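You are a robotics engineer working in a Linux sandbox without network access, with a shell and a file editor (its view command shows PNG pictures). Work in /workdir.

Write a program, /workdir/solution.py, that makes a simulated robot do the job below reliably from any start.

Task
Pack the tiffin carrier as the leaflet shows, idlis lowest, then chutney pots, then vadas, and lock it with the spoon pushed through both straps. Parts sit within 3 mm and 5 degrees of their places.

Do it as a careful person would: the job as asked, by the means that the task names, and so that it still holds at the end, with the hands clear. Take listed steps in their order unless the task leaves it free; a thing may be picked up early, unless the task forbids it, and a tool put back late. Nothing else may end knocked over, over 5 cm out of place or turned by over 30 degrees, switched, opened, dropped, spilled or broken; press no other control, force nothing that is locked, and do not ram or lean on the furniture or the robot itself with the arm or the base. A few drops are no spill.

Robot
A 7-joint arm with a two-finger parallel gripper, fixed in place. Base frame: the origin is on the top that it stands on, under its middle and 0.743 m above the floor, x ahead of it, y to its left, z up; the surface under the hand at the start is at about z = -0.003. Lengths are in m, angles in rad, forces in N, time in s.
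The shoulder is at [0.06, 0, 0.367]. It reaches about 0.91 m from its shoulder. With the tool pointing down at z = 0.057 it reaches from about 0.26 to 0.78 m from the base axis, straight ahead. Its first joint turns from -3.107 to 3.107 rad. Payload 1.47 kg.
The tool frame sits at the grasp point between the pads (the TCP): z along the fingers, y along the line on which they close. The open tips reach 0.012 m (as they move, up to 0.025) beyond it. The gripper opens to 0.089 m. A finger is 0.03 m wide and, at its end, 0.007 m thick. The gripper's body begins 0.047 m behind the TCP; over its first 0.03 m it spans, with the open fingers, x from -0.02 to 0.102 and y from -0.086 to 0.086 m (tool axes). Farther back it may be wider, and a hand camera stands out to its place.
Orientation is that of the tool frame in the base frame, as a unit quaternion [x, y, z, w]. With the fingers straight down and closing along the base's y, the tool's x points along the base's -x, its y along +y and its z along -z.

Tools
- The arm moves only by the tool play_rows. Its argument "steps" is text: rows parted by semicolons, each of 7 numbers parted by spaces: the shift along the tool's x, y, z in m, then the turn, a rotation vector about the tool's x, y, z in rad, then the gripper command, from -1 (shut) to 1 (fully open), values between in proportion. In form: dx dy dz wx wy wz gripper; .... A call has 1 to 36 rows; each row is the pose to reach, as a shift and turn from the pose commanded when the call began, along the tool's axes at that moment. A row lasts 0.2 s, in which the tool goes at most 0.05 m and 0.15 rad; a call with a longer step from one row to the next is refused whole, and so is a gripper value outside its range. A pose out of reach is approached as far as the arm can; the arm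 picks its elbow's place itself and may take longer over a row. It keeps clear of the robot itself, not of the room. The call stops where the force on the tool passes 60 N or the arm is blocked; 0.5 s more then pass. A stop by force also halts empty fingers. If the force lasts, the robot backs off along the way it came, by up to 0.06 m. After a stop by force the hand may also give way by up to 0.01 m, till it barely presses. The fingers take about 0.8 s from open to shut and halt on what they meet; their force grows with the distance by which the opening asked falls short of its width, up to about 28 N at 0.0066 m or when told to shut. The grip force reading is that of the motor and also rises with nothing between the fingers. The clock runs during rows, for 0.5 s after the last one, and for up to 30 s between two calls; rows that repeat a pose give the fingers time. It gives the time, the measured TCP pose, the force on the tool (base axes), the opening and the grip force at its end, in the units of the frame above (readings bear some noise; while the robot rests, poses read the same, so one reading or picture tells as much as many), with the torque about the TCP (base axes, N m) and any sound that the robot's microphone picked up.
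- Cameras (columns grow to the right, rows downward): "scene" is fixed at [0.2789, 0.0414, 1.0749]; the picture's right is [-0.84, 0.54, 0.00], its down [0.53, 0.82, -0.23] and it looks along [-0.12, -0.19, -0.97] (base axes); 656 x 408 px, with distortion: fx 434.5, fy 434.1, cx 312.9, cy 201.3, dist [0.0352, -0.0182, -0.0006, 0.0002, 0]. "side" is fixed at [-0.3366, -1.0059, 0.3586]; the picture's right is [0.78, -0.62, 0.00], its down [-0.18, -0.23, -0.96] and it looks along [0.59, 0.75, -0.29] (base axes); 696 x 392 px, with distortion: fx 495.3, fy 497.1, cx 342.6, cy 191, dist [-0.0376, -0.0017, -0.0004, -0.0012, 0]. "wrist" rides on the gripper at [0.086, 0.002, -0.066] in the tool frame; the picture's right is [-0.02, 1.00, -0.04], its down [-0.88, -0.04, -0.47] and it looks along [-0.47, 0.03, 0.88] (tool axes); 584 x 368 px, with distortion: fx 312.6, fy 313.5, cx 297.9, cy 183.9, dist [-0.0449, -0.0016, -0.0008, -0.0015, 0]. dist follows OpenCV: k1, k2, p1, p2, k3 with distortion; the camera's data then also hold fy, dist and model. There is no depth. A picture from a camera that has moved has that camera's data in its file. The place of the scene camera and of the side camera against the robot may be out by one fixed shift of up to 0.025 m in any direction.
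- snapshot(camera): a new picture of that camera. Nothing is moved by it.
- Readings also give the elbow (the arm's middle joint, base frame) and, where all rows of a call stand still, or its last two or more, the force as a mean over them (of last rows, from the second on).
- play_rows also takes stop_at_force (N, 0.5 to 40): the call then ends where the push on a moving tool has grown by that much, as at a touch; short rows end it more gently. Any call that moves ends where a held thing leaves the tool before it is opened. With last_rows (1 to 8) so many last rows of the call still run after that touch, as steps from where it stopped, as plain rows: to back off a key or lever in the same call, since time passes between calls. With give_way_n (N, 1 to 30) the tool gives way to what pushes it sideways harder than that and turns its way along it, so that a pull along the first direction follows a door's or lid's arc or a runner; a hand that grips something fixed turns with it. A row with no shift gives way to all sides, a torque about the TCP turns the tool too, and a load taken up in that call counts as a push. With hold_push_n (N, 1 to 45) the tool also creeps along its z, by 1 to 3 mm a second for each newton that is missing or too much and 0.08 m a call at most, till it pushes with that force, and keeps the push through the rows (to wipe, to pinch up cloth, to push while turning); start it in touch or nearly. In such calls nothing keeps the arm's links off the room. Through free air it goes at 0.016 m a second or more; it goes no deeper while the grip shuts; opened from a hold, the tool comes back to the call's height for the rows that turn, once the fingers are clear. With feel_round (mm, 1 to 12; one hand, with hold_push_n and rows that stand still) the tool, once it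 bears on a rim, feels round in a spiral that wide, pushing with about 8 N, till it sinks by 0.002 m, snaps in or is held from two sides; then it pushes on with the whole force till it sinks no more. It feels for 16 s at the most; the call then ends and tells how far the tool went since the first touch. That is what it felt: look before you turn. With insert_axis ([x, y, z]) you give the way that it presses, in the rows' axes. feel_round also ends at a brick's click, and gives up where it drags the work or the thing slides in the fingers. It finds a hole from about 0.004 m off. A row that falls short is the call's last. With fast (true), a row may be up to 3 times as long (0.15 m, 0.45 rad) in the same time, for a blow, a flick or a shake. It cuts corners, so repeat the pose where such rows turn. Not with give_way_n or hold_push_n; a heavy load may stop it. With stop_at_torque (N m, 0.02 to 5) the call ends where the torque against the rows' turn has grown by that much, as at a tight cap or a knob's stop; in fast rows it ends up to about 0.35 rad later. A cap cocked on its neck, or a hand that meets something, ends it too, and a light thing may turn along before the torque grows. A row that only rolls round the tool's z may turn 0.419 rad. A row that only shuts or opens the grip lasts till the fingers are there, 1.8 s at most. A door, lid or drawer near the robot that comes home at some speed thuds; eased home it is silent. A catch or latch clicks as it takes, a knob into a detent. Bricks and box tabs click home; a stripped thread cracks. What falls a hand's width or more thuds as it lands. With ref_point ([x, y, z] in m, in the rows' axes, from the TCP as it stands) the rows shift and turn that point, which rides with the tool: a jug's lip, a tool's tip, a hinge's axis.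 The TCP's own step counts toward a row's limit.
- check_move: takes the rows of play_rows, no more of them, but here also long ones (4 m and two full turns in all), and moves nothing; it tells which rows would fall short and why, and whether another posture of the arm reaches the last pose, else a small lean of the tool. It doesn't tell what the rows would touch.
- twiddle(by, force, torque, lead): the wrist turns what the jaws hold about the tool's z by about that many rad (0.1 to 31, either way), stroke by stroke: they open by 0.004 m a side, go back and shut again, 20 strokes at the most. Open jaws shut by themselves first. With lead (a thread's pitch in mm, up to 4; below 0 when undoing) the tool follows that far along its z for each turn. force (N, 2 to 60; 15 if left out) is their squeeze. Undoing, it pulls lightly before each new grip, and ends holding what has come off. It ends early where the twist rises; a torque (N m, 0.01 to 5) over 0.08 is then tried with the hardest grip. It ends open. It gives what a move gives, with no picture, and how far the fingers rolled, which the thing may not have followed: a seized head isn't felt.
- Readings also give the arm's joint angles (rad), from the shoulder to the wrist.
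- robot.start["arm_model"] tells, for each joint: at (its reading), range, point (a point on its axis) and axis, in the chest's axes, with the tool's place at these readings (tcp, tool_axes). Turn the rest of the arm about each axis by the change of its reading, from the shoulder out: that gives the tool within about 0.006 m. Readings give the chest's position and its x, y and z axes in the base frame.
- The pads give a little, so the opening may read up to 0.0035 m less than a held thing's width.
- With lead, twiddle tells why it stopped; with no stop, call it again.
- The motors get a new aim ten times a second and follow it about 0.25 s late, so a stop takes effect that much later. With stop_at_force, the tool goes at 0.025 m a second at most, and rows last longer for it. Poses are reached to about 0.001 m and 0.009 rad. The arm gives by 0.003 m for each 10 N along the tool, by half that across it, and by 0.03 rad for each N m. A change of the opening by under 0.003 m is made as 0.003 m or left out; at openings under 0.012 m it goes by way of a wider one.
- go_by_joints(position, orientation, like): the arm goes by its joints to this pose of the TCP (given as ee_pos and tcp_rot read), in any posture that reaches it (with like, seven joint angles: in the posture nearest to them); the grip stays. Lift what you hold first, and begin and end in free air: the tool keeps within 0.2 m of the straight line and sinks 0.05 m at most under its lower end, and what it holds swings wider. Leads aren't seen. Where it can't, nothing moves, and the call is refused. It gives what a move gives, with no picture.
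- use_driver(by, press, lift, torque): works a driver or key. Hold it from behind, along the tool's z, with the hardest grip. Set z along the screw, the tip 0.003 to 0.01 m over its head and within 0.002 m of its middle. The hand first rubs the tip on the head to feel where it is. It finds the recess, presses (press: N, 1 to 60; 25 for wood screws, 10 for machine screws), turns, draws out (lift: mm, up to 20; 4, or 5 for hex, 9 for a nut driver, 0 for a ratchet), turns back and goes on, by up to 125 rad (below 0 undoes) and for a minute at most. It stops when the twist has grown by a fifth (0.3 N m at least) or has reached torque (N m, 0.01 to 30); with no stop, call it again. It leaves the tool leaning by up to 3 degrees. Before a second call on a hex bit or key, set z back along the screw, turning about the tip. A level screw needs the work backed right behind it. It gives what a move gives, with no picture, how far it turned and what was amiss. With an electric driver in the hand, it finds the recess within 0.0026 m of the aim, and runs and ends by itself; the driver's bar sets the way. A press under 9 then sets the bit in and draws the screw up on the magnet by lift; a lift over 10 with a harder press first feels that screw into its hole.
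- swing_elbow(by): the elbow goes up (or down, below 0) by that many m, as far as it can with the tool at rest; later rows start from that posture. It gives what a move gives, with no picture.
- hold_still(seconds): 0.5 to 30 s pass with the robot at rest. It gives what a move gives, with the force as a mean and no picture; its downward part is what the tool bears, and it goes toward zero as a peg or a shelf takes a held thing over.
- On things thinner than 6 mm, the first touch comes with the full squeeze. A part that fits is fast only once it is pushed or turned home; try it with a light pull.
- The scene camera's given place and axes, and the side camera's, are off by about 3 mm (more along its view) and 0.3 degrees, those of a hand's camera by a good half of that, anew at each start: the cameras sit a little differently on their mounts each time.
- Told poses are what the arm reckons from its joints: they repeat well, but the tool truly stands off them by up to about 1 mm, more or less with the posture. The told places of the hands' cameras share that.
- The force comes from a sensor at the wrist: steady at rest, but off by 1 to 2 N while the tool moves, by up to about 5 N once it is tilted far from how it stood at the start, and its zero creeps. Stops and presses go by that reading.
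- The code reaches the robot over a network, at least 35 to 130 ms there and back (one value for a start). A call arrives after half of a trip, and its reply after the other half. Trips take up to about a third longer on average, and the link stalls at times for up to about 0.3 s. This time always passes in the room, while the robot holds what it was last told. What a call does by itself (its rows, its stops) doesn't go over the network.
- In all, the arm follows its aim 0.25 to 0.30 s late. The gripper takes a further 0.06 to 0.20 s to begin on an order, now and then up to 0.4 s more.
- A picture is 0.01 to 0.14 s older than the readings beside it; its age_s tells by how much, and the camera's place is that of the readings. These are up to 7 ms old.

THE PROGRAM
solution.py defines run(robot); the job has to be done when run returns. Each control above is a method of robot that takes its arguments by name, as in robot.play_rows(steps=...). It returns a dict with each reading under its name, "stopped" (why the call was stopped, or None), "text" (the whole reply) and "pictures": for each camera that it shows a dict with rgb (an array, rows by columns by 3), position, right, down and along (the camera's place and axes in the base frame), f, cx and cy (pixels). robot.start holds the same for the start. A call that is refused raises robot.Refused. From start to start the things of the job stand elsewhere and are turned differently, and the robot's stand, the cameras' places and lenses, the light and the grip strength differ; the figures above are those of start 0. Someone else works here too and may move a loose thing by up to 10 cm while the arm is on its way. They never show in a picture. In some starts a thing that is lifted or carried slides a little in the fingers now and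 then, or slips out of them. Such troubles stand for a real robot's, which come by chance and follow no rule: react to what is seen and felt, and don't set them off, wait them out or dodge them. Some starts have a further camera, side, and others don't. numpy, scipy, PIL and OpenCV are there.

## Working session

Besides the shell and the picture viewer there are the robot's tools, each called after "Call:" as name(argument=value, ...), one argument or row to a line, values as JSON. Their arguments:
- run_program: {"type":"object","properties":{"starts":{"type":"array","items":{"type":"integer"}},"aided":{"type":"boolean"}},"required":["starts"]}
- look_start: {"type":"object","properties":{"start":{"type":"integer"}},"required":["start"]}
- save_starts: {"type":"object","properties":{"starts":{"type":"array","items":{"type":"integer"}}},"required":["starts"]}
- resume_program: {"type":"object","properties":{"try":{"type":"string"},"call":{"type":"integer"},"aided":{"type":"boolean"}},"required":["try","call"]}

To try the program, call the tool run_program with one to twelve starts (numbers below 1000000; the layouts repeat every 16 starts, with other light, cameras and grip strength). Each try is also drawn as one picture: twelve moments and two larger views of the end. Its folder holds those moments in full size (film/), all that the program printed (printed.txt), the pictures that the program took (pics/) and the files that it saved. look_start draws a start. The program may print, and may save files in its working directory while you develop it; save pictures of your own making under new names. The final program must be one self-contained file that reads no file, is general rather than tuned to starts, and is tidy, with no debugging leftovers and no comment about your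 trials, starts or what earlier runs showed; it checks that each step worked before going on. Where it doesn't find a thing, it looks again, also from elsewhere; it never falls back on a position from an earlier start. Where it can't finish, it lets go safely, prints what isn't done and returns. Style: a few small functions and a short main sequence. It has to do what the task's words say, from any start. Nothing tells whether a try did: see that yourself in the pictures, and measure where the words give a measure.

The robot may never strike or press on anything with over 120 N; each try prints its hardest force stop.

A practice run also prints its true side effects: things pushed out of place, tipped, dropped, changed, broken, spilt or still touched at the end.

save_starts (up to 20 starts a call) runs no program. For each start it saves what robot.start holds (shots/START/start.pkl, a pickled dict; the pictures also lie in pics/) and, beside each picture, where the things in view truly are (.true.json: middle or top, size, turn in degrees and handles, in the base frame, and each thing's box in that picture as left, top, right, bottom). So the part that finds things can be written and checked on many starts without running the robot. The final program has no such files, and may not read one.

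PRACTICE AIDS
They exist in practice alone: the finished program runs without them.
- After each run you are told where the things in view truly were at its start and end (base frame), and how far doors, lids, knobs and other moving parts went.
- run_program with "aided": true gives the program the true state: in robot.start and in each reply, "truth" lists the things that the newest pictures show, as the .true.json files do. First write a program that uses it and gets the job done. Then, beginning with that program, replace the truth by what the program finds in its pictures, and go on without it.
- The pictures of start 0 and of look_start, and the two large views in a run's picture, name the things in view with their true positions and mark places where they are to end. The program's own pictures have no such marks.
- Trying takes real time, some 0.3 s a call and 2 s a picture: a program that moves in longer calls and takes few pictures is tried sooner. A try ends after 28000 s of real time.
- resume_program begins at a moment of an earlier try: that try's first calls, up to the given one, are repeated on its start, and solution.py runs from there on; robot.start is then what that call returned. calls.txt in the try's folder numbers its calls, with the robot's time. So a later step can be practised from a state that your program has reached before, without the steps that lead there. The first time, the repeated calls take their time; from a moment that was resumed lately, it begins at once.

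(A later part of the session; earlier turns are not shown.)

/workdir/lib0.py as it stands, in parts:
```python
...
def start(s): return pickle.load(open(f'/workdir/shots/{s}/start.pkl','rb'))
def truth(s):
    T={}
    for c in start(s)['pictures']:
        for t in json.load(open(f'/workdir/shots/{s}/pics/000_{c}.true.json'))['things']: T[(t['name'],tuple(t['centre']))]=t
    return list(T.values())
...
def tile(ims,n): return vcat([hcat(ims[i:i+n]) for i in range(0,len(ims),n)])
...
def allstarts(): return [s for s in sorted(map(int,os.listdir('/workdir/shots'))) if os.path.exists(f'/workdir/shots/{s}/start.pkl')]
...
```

```bash
cd /workdir; cat src/aided1.py; cat src/dbg.py; cat lg; cat vt.py; cat lib0.py
```

```text
def ring(r, z, n=None):
    n = n or int(r * 1.6) + 4
    return r * unit(np.arange(n) * 360 / n) + z * UP
def line(a, b, step=4):
    return np.linspace(a, b, int(np.linalg.norm(np.subtract(b, a)) / step) + 2)
def rect(x, y, z, step=4):
    c = [(x, y, z), (-x, y, z), (-x, -y, z), (x, -y, z)]
    return np.vstack([line(c[i - 1], c[i], step) for i in range(4)])
BODY = {
 'tin': np.vstack([ring(58.5, 46), ring(62, 46), ring(58.5, 32), ring(58.5, 18)]),
 'lid': np.vstack([ring(62, 11), ring(14, 28)]),
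 'idli': np.vstack([ring(21, 10), ring(20, 15), ring(16, 19), ring(8, 20)]),
 'pot': np.vstack([ring(23, 30), ring(23, 20), ring(12, 30)]),
 'vada': np.vstack([ring(24, 10), ring(22.5, 15), ring(16, 20)]),
 'frame': np.vstack([line((x, y, 5), (x, y, 175), 6) for x in (-67.5, -64.5, 64.5, 67.5) for y in (-11, 0, 11)]),
 'handle': np.vstack([rect(74, 16, 4), rect(42, 7, 49), rect(48, 5, 25)]),
}
class Thing:
    def __init__(s, kind, p, yaw=0.): s.kind, s.p, s.yaw = kind, np.array(p, float), yaw
    def __repr__(s): return '%s%s y%.1f' % (s.kind, np.round(s.p * 1000, 1), s.yaw)
def true_things(T):
    return [Thing(t['name'].split()[-1], [*t['centre'][:2], t['foot_top_z'][0]], t['yaw']) for t in T if t['name'].split()[-1] in BODY]
Grasp = namedtuple('Grasp', 'ahead side height lean width')
def grasp_pose(p, g, yaw):
    pose = Pose(p + g.ahead * unit(yaw) + g.side * unit(yaw + 90) + g.height * UP, yaw, g.lean)
    return shifted(pose, -tip_depth(g.width) * tool_axes(pose)[:, 2])
class Job:
    def __init__(s, robot):
        s.held = None; s.robot = robot; s.arm = Arm(robot); T = robot.snapshot(camera='scene')['truth'] if robot.start['time_s'] > 0 else robot.start['truth']
        s.things = true_things(T); assert len(s.things) == 16; f = [t for t in T if 'frame' in t['name']][0]
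        s.u = f['size'][2] / 175; s.frame = s.all('frame')[0]; s.table = s.frame.p[2]
        row = np.mean([t.p for t in s.all('tin', 'lid')], 0) - np.mean([t.p for t in s.all('pot', 'vada', 'idli', 'handle')], 0)
        back = unit(heading(row) + 90); back *= np.sign(back @ (s.frame.p - s.arm.shoulder)); side = np.cross(UP, back)
        s.fixed = np.vstack([[s.frame.p + (0.21 + h * .5) * back + h * UP + w * side for h in np.arange(0, .29, .02) for w in np.arange(-.26, .26, .02)],
                             *[rect(147, 141, z, 8) * MM for z in (20, 45, 70, 100)]] + [ring(80, z, 24) * MM + [.06, 0, 0] for z in range(100, 450, 25)])
    def all(s, *k): return [t for t in s.things if t.kind in k]
    def look(s):
        s.arm.rest(); T = s.robot.snapshot(camera='wrist')['truth']; s.T = T
        return true_things(T)
    def locate(s, thing):
        if s.held is not None and thing is not s.frame: thing.p = s.arm.p + s.arm.axes @ s.held
        c = [t for t in s.look() if t.kind == thing.kind and np.linalg.norm(t.p - thing.p) < .11]
        if c:
            t = min(c, key=lambda t: np.linalg.norm(t.p - thing.p))
            log('locate', t, np.round((t.p - thing.p) / MM, 1), [q['tilt'] for q in s.T if np.allclose(q['centre'][:2], t.p[:2])]); thing.p, thing.yaw = t.p, t.yaw
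        else: log('locate', thing, 'not seen')
        if s.held is not None: s.held = (thing.p - s.arm.p) @ s.arm.axes
    def points(s, near, skip):
        P = np.vstack([s.fixed] + [t.p + BODY[t.kind] * s.u @ turn(t.yaw).T for t in s.things if t is not skip])
        return P[span(P - near) < 0.05 + 2.5 * np.clip(P[:, 2] - near[2], 0, .08) + 0.07 * (skip.kind == 'tin')]
    def grasps(s, kind):
        u = s.u
        if kind == 'tin':
            return [Grasp(-12 * MM * np.tan(np.radians(l)), sd * 60 * u, 46 * u - 25 * MM, l, 3 * u) for sd in (1, -1) for l in (0, 15, 25, 33)]
        if kind == 'lid': return [Grasp(-6 * MM * np.tan(np.radians(l)), 0, 13 * u + 14 * MM * np.sin(np.radians(l)), l, 28 * u) for l in (0, 12, 22)]
        if kind == 'handle': return [Grasp(0, 0, 42 * u - 14 * MM, l, 14 * u) for l in (0, 15)]
        w = {'idli': 42, 'pot': 46, 'vada': 48}[kind] * u; h = {'idli': 5.5, 'pot': 13, 'vada': 5.5}[kind] * u
        return [Grasp(a * MM, 0, h + 6 * MM * abs(np.sin(np.radians(l))), l, w) for a in (-7, 0, 7) for l in (-6, 0, 6, 12)]
    def cost(s, pose, boxes, P):
        c = clearances(pose, boxes, P) / MM
        want = np.array([3] * 5 + [6] * (len(c) - 5))
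        near = span(pose.p - s.arm.shoulder) < .23
        return (np.maximum(1 - c / want, 0) ** 2).max() * 10 + max(abs(s.arm.twist(pose)) - (80 if near else 150), 0) / (30 if near else 3) + max(max(s.arm.stretch(pose), s.arm.stretch(shifted(pose, .08 * UP))) - .625, 0) / MM + abs(pose.lean) / 20, c.min()
    def best(s, p, g, gap, yaws, P):
        boxes = hand_boxes(gap, g.width)
        return min(((*s.cost(q, boxes, P), q) for q in (grasp_pose(p, g, y) for y in yaws)), key=lambda c: c[0] + abs(s.arm.twist(c[2])) / 900)
    def plan(s, thing, target, yaws):
        A, B = s.points(thing.p, thing), s.points(target, thing); out = []
        for g in s.grasps(thing.kind):
            drops = (0, .006, .010, .014) if thing.kind == 'idli' else (0,)
            b = None
            for dz in drops:
                c = s.best(target + dz * UP, g, g.width + .005, yaws(g), B); c = (c[0] + dz * 500, *c[1:], dz)
                if b is None or c[0] < b[0]: b = c
                if c[1] > 1.5: break
            out.append((g, b))
        out.sort(key=lambda o: o[1][0]); res = []
        for g, b in out:
            if res and b[0] > min(r[0] for r in res): break
            a = s.best(thing.p, g, g.width + .016, thing.yaw + np.arange(0, 360, 180 if thing.kind == 'handle' else 10), A); res.append((a[0] + b[0], g, a, b))
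        _, g, a, b = min(res, key=lambda r: r[0]); log('plan', thing, np.array(g), 'pick c%.1f %.1fmm y%.0f' % (a[0], a[1], a[2].yaw), 'put c%.1f %.1fmm rel%.0f drop %.3f' % (b[0], b[1], wrap(b[2].yaw - s.frame.yaw), b[3]))
        return g, a[2].yaw, b[2].yaw - s.frame.yaw, b[3]
    def transfer(s, kind, place, yaws):
        arm, u = s.arm, s.u
        thing = min((t for t in s.all(kind) if span(t.p - s.frame.p) > .06), key=lambda t: abs(span(t.p - arm.shoulder) - .4))
        target = lambda: s.frame.p + turn(s.frame.yaw) @ place * u
        g, yaw, rel, drop = s.plan(thing, target(), yaws)
        arm.opening = OPEN
        for _ in range(3):
            pose = grasp_pose(thing.p, g, yaw); p0 = thing.p
            arm.travel(shifted(pose, .10 * UP), pose); s.locate(thing); arm.grip(g.width + .016)
            arm.move(shifted(pose, .04 * UP)); s.locate(thing)
            if span(thing.p - p0) < .005: break
            g, yaw, rel, drop = s.plan(thing, target(), yaws)
        pose = grasp_pose(thing.p, g, yaw)
        arm.move(pose, .004, stop_at_force=6); f0 = arm.rest()
        if kind in ('idli', 'vada'):
            w = g.width - .0012
            for _ in range(6):
                arm.grip(w); arm.rest()
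                f = arm.last['finger_force']
                if f > 2.2: break
                arm.grip(w + .004); w -= min(.0014, (3.7 - f) / 2700)
        else: arm.grip(0.0)
        s.held = (thing.p - arm.p) @ arm.axes; s.locate(thing)
        arm.move(shifted(pose, .05 * UP), .01); s.locate(thing)
        goal = grasp_pose(target() + drop * UP, g, s.frame.yaw + rel)
        arm.travel(at_height(goal, s.table + 175 * u + goal.p[2] - target()[2] + .015), goal); s.locate(thing)
        if kind == 'handle':
            arm.move(arm.pose._replace(yaw=arm.pose.yaw + wrap(s.frame.yaw - thing.yaw, 180))); s.locate(thing)
        goal = shifted(arm.pose, target() + drop * UP - thing.p)
        arm.move(at_height(goal, arm.p[2]))
        arm.move(shifted(goal, .012 * UP), .002 if kind == 'handle' else .01, stop_at_force=6); s.locate(thing)
        goal = shifted(arm.pose, target() + drop * UP - thing.p)
        arm.move(at_height(goal, arm.p[2]))
        if kind in ('idli', 'vada', 'pot'): arm.move(goal, .002, stop_at_force=4)
        else: arm.move(shifted(goal, -.006 * UP), .001, stop_at_force=3)
        s.locate(thing)
        arm.grip(g.width + (.005 if kind in ('idli', 'vada', 'pot') else .014)); arm.rest(); s.held = None
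        arm.move(shifted(arm.pose, .04 * UP), .01); s.look()
        arm.move(at_height(arm.pose, .26)); arm.grip(OPEN); s.locate(thing); s.locate(s.frame)
        log('RESULT', kind, (thing.p - target()) / MM, 'z/u', (thing.p[2] - s.table) / u)
        print(kind, np.round((thing.p - target()) / MM), end='; ')
def run(robot):
    j = Job(robot)
    every = lambda g: np.r_[np.arange(-60, 61, 5), np.arange(120, 241, 5)]
    for level, (food, r, angles) in enumerate((('idli', 33, (45, 135, 225, 315)), ('pot', 31, (30, 150, 270)), ('vada', 31, (30, 150, 270)))):
        z = 3.5 + 42 * level
        j.transfer('tin', z * UP, lambda g: j.frame.yaw + np.array([0, 180, 10, -10, 190, 170, 20, -20, 200, 160]))
        for a in angles: j.transfer(food, r * unit(a) + (z + 6) * UP, lambda g: j.frame.yaw + every(g))
    j.transfer('lid', (3 + 126) * UP, lambda g: j.frame.yaw + np.arange(0, 360, 30))
    j.transfer('handle', (3 + 126 + 28) * UP, lambda g: j.frame.yaw + np.array([0, 180]))


import pickle, time, traceback
_log = open('log.txt', 'w', buffering=1)
np.set_printoptions(precision=4, suppress=True, linewidth=200)
def log(*a): print(*a, file=_log)
class Spy:
    def __init__(s, r): s.r = r; s.start = r.start; s.Refused = r.Refused; s.n = 0; s.k = 0; s.last = r.start; s.truth = r.start.get('truth'); pickle.dump(dict(r.start), open('start.pkl', 'wb'))
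    def __getattr__(s, name):
        def f(**kw):
            s.k += 1
            try: o = getattr(s.r, name)(**kw)
            except s.Refused as e:
                s.k -= 1; log('   #%d REFUSED' % s.k, name, e); raise
            if o.get('truth'): s.truth = o['truth']
            if name == 'snapshot':
                c = dict(o['pictures'][kw['camera']]); l = s.last
                c.update(ee=l['ee_pos'], rot=l['tcp_rot'], truth=o.get('truth'), q=l['joint angles'], gap=l['finger_gap'], cam=kw['camera'], call=s.k)
                pickle.dump(c, open('s%03d.pkl' % s.n, 'wb')); log('   #%d snap s%03d' % (s.k, s.n)); s.n += 1
            elif 'ee_pos' in o:
                s.last = o; A = Rotation.from_quat(o['tcp_rot']).as_matrix()
                log('   #%d' % s.k, name[:4], kw['steps'].count(';') + 1 if 'steps' in kw else '', *['%s=%s' % (k[:7], v) for k, v in kw.items() if k not in ('steps', 'seconds', 'like', 'position', 'orientation')], 't%.0f' % o['time_s'], np.round(np.array(o['ee_pos']) * 1000, 1),
                    'y%.1f l%.1f r%.1f' % (wrap(heading(A[:, 1]) - 90), np.degrees(np.arctan2(A[2, 0], -A[2, 2])), np.degrees(A[2, 1])), 'F', o.get('mean force', o['force']), 'M', o['moment'], 'g%.1f/%.1f' % (o['finger_gap'] * 1000, o['finger_force']),
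                    *(['q', np.round(o['joint angles'], 1)] if name != 'hold_still' else []), o['stopped'] or '', *[k for k in o if k.startswith(('out of', 'sound', 'hear'))], *[l for l in o['text'].split('\n') if 'thud' in l or 'click' in l])
            else: log('   #%d' % s.k, name, o['text'][:300])
            return o
        return f
_run = run
def run(robot):
    global SPY
    SPY = Spy(robot); t = time.process_time()
    try: _run(SPY)
    except Exception: log(traceback.format_exc()); print(traceback.format_exc()[-600:])
    log('cpu', time.process_time() - t)
#!/bin/bash
# lg run [from to]: brief log, or full log between call numbers
f=$(ls -d /workdir/runs/$1*|head -1)/log.txt
if [ -z "$2" ]; then grep -E "^[^ ]|stopped|out of|heard|REFUSED" $f | sed -E 's/ M \[[^]]*\]//; s/; the commanded pose is now the measured one//; s/ +/ /g' | cut -c1-${W:-200}
else awk -v a=$2 -v b=$3 '{if(match($0,/^   #[0-9]+/)) k=substr($0,5)+0; if(k>=a&&k<=b)print}' $f | sed -E 's/; the commanded pose is now the measured one//; s/ +/ /g' | cut -c1-${W:-220}; fi
import sys,types,time
from lib0 import *
m=types.ModuleType('m'); 
def load(*parts):
    src=''.join(open(f'/workdir/src/{p}.py').read() for p in parts); open('/tmp/mm.py','w').write(src); exec(compile(src,'/tmp/mm.py','exec'),m.__dict__)
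    m.Thing.__repr__=lambda s:'%s%s y%.1f t%.1f s%.2f'%(s.kind,np.round(s.p*1000,1),s.yaw,s.tilt,s.score)
load('motion','shapes','vision')
np.set_printoptions(precision=2,suppress=True,linewidth=170)
def view(c,mount=np.zeros(6)):
    a=types.SimpleNamespace(p=np.array(c['ee']),axes=Rot.from_quat(c['rot']).as_matrix(),gap=c['gap']); v=m.View(c,a,mount); v.c=c; v.arm=a; return v
def things(T): return [m.Thing(t['name'].split()[-1],[*t['centre'][:2],t['foot_top_z'][0]],t['yaw']) for t in T]
def survey(r,idx=None):
    mt=np.load(f'/tmp/ba{r}.npy'); C=[L(f) for f in sorted(glob.glob(f'/workdir/runs/007_start{r}/s[0-9]*.pkl'))]
    T=truth(r); u=[t for t in T if 'frame' in t['name']][0]['size'][2]/175
    return [view(c,mt) for i,c in enumerate(C) if idx is None or i in idx],things(T),u
def draw(v,ths,u,zoom=3,crop=True,pad=8,size=None):
    U=[v.project(v.outline(t,u)[0]) for t in ths]; A=np.vstack(U); H,W=v.clear.shape
    x0,y0=np.clip(A.min(0)-pad,0,[W-20,H-20]).astype(int) if crop else (0,0); x1,y1=np.clip(A.max(0)+pad,20,[W,H]).astype(int) if crop else (W,H)
    if size: zoom=size/max(x1-x0,y1-y0)
    im=cv2.resize(((v.rgb[y0:y1,x0:x1,::-1]/255)**.75*255).astype(np.uint8),None,fx=zoom,fy=zoom,interpolation=cv2.INTER_CUBIC)
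    for p,ok in zip(A,v.clear.take(v.cells(*A.T))): cv2.circle(im,tuple((((p-[x0,y0]+.5)*zoom-.5)*16).clip(-1e6,1e6).astype(int).tolist()),18,(0,0,255) if ok else (255,0,0),-1,cv2.LINE_AA,4)
    return im
import numpy as np, cv2, pickle, json
from scipy.spatial.transform import Rotation as Rot

def K(c): return np.array([[c['f'],0,c['cx']],[0,c.get('fy',c['f']),c['cy']],[0,0,1.]])
def axes(c):
    A=np.array([c['right'],c['down'],c['along']],float)
    u,_,v=np.linalg.svd(A); return u@v
def proj(c,P):
    P=np.asarray(P,float); q=(P-np.asarray(c['position']))@axes(c).T
    x=q[...,0]/q[...,2]; y=q[...,1]/q[...,2]
    k1,k2,p1,p2,k3=c['dist']; r=x*x+y*y; g=1+k1*r+k2*r*r+k3*r**3
    xd=x*g+2*p1*x*y+p2*(r+2*x*x); yd=y*g+p1*(r+2*y*y)+2*p2*x*y
    return np.stack([c['f']*xd+c['cx'],c['fy']*yd+c['cy']],-1)
def rays(c,uv):
    uv=np.asarray(uv,float).reshape(-1,1,2)
    n=cv2.undistortPoints(uv,K(c),np.asarray(c['dist'],float)).reshape(-1,2)
    return np.c_[n,np.ones(len(n))]@axes(c)
def onz(c,uv,z):
    d=rays(c,uv); p=np.asarray(c['position'])
    return p+d*((z-p[2])/d[:,2:3])
def tri(obs):
    A=np.zeros((3,3));b=np.zeros(3)
    for c,uv in obs:
        d=rays(c,uv)[0]; d/=np.linalg.norm(d); M=np.eye(3)-np.outer(d,d); A+=M; b+=M@np.asarray(c['position'])
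    return np.linalg.solve(A,b)
def start(s): return pickle.load(open(f'/workdir/shots/{s}/start.pkl','rb'))
def truth(s):
    T={}
    for c in start(s)['pictures']:
        for t in json.load(open(f'/workdir/shots/{s}/pics/000_{c}.true.json'))['things']: T[(t['name'],tuple(t['centre']))]=t
    return list(T.values())
def L(f): return pickle.load(open(f,'rb'))
def ortho(c,o,u,v,ur,vr,res,grid=0.01,gamma=1.0):
    o,u,v=[np.asarray(a,float) for a in (o,u,v)]
    U=np.arange(ur[0],ur[1],res); V=np.arange(vr[0],vr[1],res)
    P=o+U[None,:,None]*u+V[:,None,None]*v
    m=proj(c,P).astype(np.float32)
    im=cv2.remap(c['rgb'][...,::-1],m[...,0],m[...,1],cv2.INTER_CUBIC)
    if gamma!=1: im=((im/255.)**gamma*255).astype(np.uint8)
    if grid:
        ov=im.copy()
        for a in np.arange(np.ceil(ur[0]/grid),ur[1]/grid):
            x=int(round((a*grid-ur[0])/res)); cv2.line(ov,(x,0),(x,len(V)),(0,255,255),1)
        for a in np.arange(np.ceil(vr[0]/grid),vr[1]/grid):
            y=int(round((a*grid-vr[0])/res)); cv2.line(ov,(0,y),(len(U),y),(0,255,255),1)
        im=cv2.addWeighted(im,0.8,ov,0.2,0)
        for a in np.arange(np.ceil(ur[0]/grid),ur[1]/grid):
            x=int(round((a*grid-ur[0])/res)); cv2.putText(im,'%d'%round(a*grid*1000),(x-8,10),0,0.33,(255,0,255),1)
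        for a in np.arange(np.ceil(vr[0]/grid),vr[1]/grid):
            y=int(round((a*grid-vr[0])/res)); cv2.putText(im,'%d'%round(a*grid*1000),(0,y+4),0,0.33,(255,0,255),1)
    return im
def hcat(ims):
    h=max(i.shape[0] for i in ims); return np.hstack([np.pad(i,((0,h-i.shape[0]),(0,2),(0,0))) for i in ims])
def vcat(ims):
    w=max(i.shape[1] for i in ims); return np.vstack([np.pad(i,((0,2),(0,w-i.shape[1]),(0,0))) for i in ims])
def tile(ims,n): return vcat([hcat(ims[i:i+n]) for i in range(0,len(ims),n)])
from scipy.optimize import least_squares
import os,glob
def toolcam(c,ee,q):
    R=Rot.from_quat(q).as_matrix(); c=dict(c); c['position']=(c['position']-ee)@R
    for k in('right','down','along'): c[k]=c[k]@R
    return c
def allstarts(): return [s for s in sorted(map(int,os.listdir('/workdir/shots'))) if os.path.exists(f'/workdir/shots/{s}/start.pkl')]
def samp(im,u):
    sh=u.shape[:-1]; u=u.reshape(-1,u.shape[-2],2).astype(np.float32) if u.ndim>2 else u[None].astype(np.float32)
    r=cv2.remap(im,u[...,0],u[...,1],cv2.INTER_LINEAR,borderMode=cv2.BORDER_REPLICATE)
    return r.reshape(sh+im.shape[2:])
def edges(c,P,T,w):
    im=c.setdefault('fl',cv2.GaussianBlur(c['rgb'].astype(np.float32),(0,0),0.7))
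    u=proj(c,P); t=proj(c,P+1e-4*T)-u; n=np.c_[-t[:,1],t[:,0]]; n/=np.linalg.norm(n,axis=1)[:,None]
    s=np.arange(-w-1,w+1.01,0.25); pr=samp(im,u[:,None]+s[None,:,None]*n[:,None])
    g=np.linalg.norm(pr[:,4:]-pr[:,:-4],axis=2); g=cv2.GaussianBlur(g,(5,1),1.2); s=s[2:-2]
    i=np.argmax(g[:,2:-2],1)+2; k=np.arange(len(u)); a,b,e=g[k,i-2],g[k,i],g[k,i+2]
    off=s[i]+0.5*np.clip(0.5*(a-e)/np.minimum(a-2*b+e,-1e-6),-1,1)
    H,W=im.shape[:2]; ok=(u[:,0]>3)&(u[:,1]>3)&(u[:,0]<W-4)&(u[:,1]<H-4)
    return u+off[:,None]*n,n,np.minimum(b/6,1)*ok
def fix0(c):
    "start-0 mount correction"
    c=dict(c); A=axes(c); At=np.array([[-0.019,0.999,-0.043],[-0.880,-0.037,-0.473],[-0.474,0.0285,0.880]]); u,_,v=np.linalg.svd(At); R=A.T@(u@v)
    c['position']=np.array(c['position'])+R@np.array([3.0,-0.1,-0.4])/1000; W=Rot.from_rotvec(R@np.array([2.58,-1.39,-1.73])/1000)
    c['right'],c['down'],c['along']=W.apply(A); return c
def LP(f):
    c=json.load(open(f+'.json')); c['rgb']=cv2.imread(f+'.png')[...,::-1].copy()
    for k in ('position','right','down','along','dist'): c[k]=np.array(c[k])
    return c
```

View /workdir/start0/pics/000_scene.png

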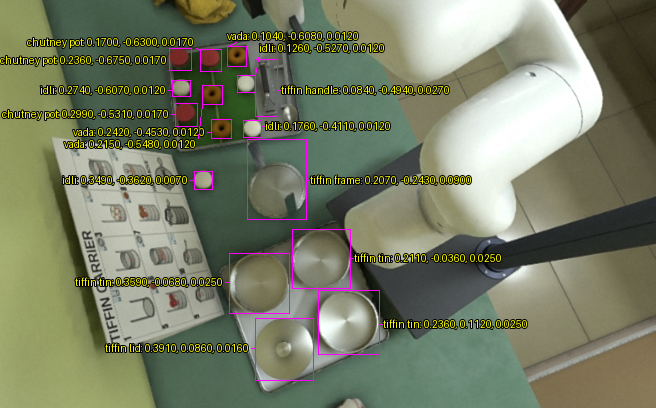

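```bash
cd /workdir; cat pm.py; python3 pm.py /tmp/a.png 3 0.8 runs/007_start7/s0[0-9].pkl runs/007_start7/s12.pkl runs/007_start7/s15.pkl; cat src/exp.py | head -50; ls runs
```

```text
import sys,cv2,numpy as np,pickle
out,cols,sc=sys.argv[1],int(sys.argv[2]),float(sys.argv[3])
ims=[]
for f in sys.argv[4:]:
    im=pickle.load(open(f,'rb'))['rgb'][...,::-1]
    if im.shape[1]==584: im=im[::-1,::-1]
    if ims: im=cv2.resize(im,ims[0].shape[1::-1],interpolation=cv2.INTER_CUBIC)
    else: im=cv2.resize(im,None,fx=sc,fy=sc,interpolation=cv2.INTER_CUBIC if sc>1 else cv2.INTER_AREA)
    im=im.copy(); cv2.putText(im,'/'.join(f.split('/')[-2:]),(3,12),0,0.4,(0,255,255),1)
    ims.append(im)
while len(ims)%cols: ims.append(ims[0]*0)
cv2.imwrite(out,np.vstack([np.hstack(ims[i:i+cols]) for i in range(0,len(ims),cols)]))

def run(robot):
    a = Arm(robot); a.opening = (0.04536 - .0012 - .00111)
    goal = at_height(a.pose, .0485)
    def show():
        T = [t for t in robot.truth if t['name'] == 'idli']; t = min(T, key=lambda t: np.linalg.norm(t['centre'] - a.p))
        print(np.round(a.p * 1000, 1), np.round((t['centre'] - a.p) @ a.axes * 1000), t['tilt'], a.gap, a.last['finger_force'], a.last['force'])
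    robot.snapshot(camera='wrist'); show()
    for z in np.r_[.1, np.arange(.078, .06, -.002)]:
        a.move(at_height(goal, z), .01, stop_at_force=6); a.rest(); show(); robot.snapshot(camera='wrist')
002_start0
004_start0
005_start0
006_start0
007_start1
007_start13
007_start3
007_start37
007_start7
007_start9
008_start0
008_start3
009_start0
010_start0
011_start0
011_start3
012_start3
013_start3
014_start3
015_start0
015_start3
015_start7
```

View /tmp/a.png

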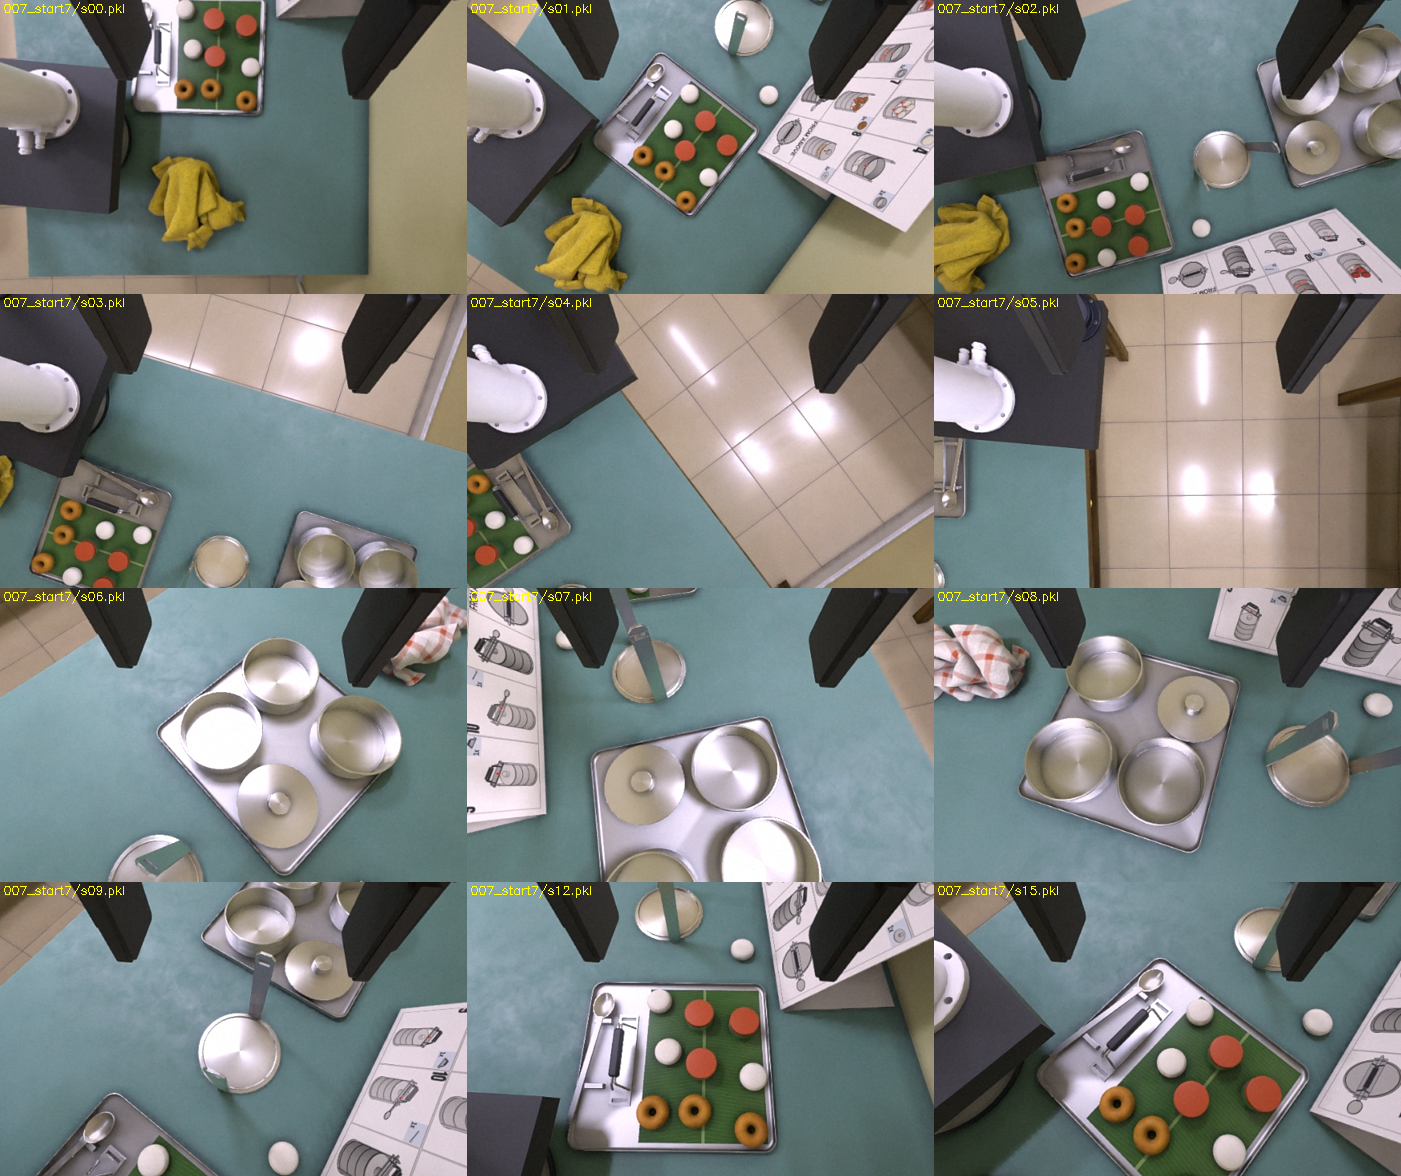

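```bash
cd /workdir; python3 -c "
from lib0 import *
ims=[]
for s in [0,1,2,3,4,37,6,7,8,9,10,11,12,13,14,15]:
    im=start(s)['pictures']['scene']['rgb'][...,::-1].copy(); im=cv2.resize(im,(492,306),interpolation=cv2.INTER_AREA); cv2.putText(im,str(s),(3,16),0,0.6,(0,0,255),2); ims.append(im)
cv2.imwrite('/tmp/a.png',tile(ims,4))
print(sorted({t['name'] for s in allstarts() for t in truth(s)}))
"
```

```text
['chutney pot', 'idli', 'tiffin frame', 'tiffin handle', 'tiffin lid', 'tiffin tin', 'vada']
```

View /tmp/a.png

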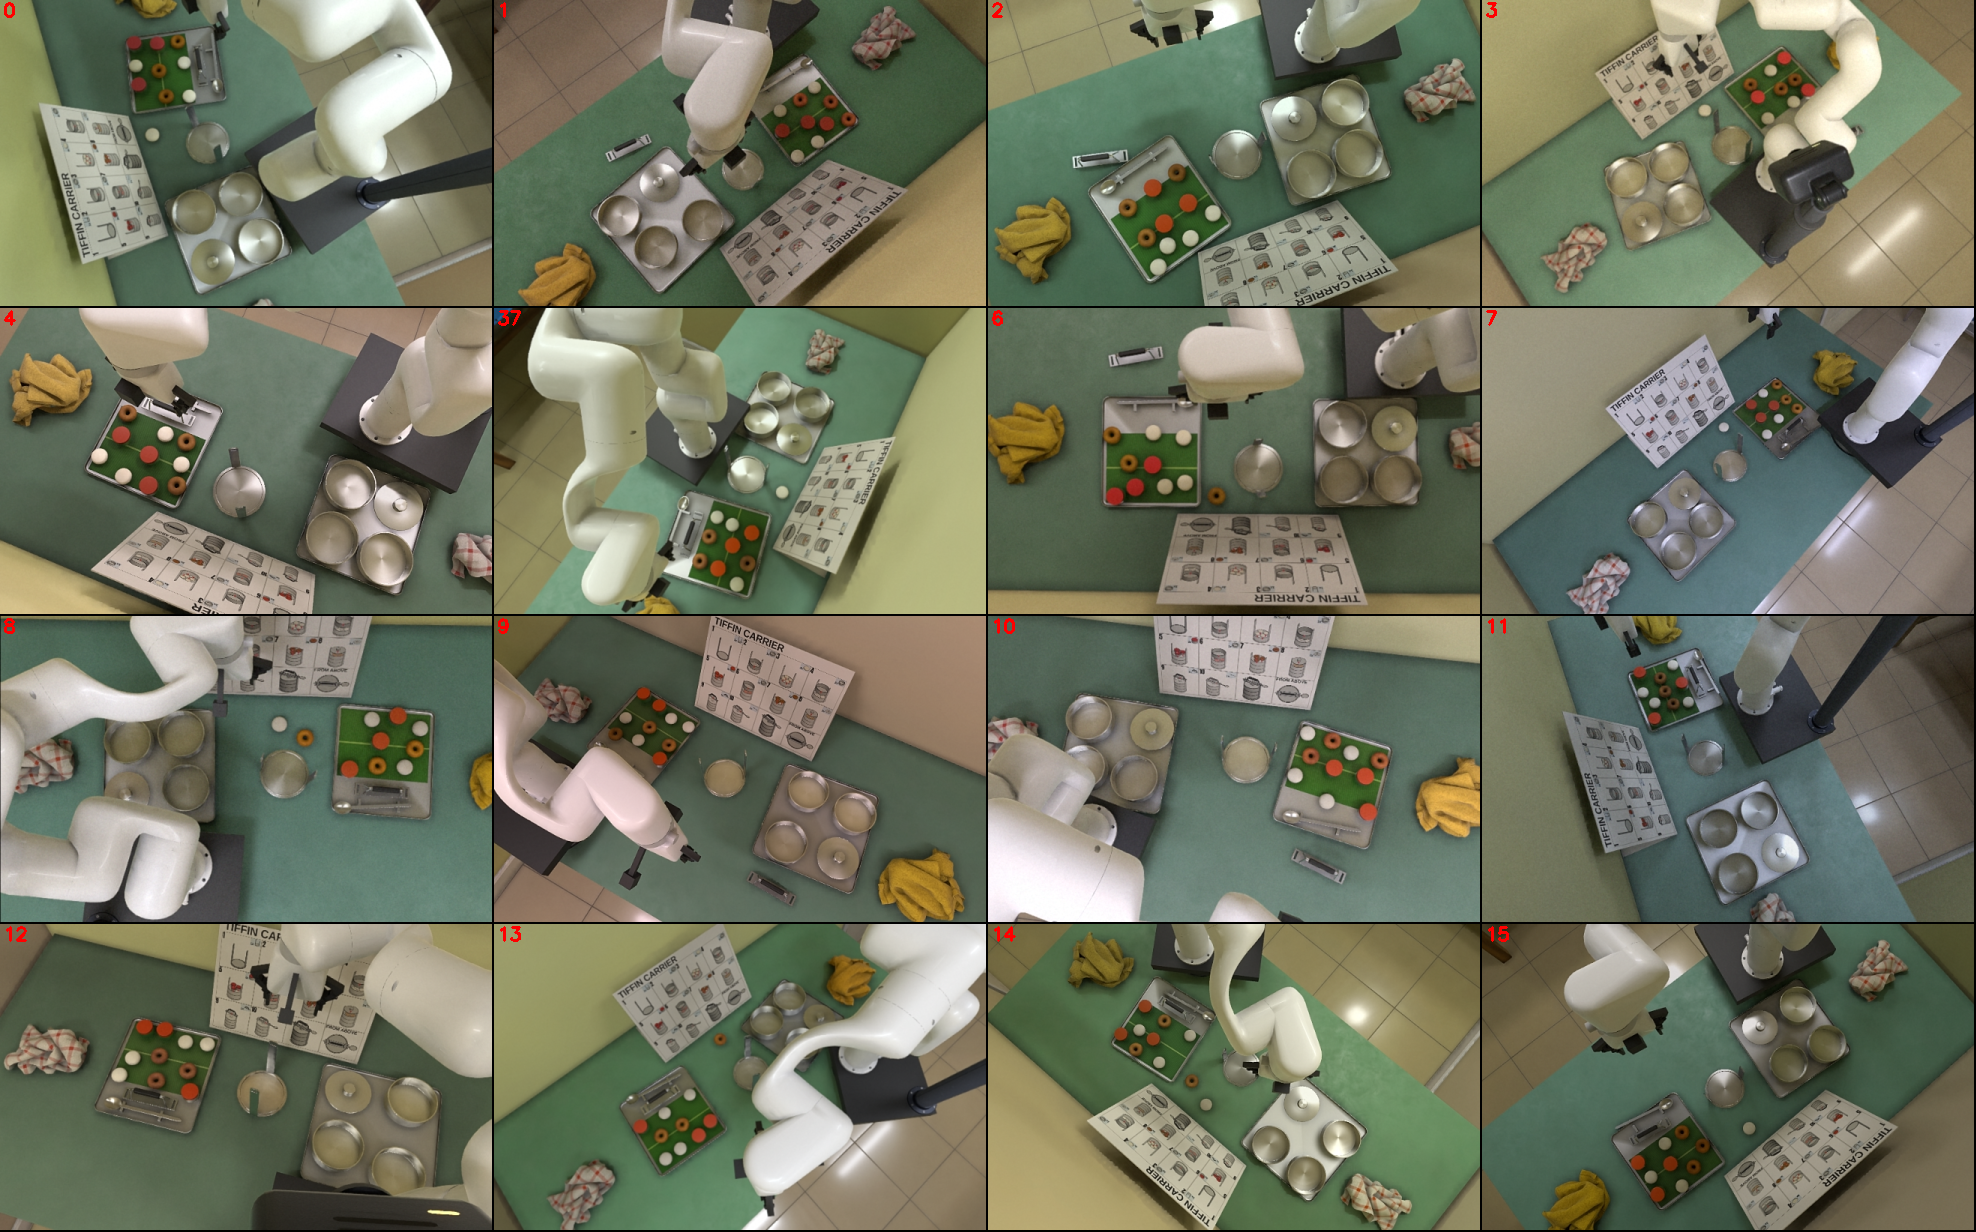

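```bash
cd /workdir; ls runs/004_start0 runs/005_start0 runs/006_start0 | tr '\n' ' '; python3 pm.py /tmp/a.png 3 1 $(ls runs/006_start0/*.pkl | grep -v start.pkl | head -6)
```

```text
runs/004_start0: calls.txt film film.png pics printed.txt s00.pkl s01.pkl s02.pkl s03.pkl s04.pkl s05.pkl s06.pkl s07.pkl s08.pkl s09.pkl s10.pkl s11.pkl s12.pkl s13.pkl s14.pkl s15.pkl s16.pkl s17.pkl s18.pkl s19.pkl solution.py  runs/005_start0: calls.txt film film.png pics printed.txt s00.pkl s01.pkl s02.pkl s03.pkl s04.pkl s05.pkl s06.pkl s07.pkl s08.pkl s09.pkl s10.pkl s11.pkl s12.pkl s13.pkl solution.py  runs/006_start0: calls.txt film film.png pics printed.txt s00.pkl s01.pkl s02.pkl s03.pkl s04.pkl s05.pkl solution.py 
```

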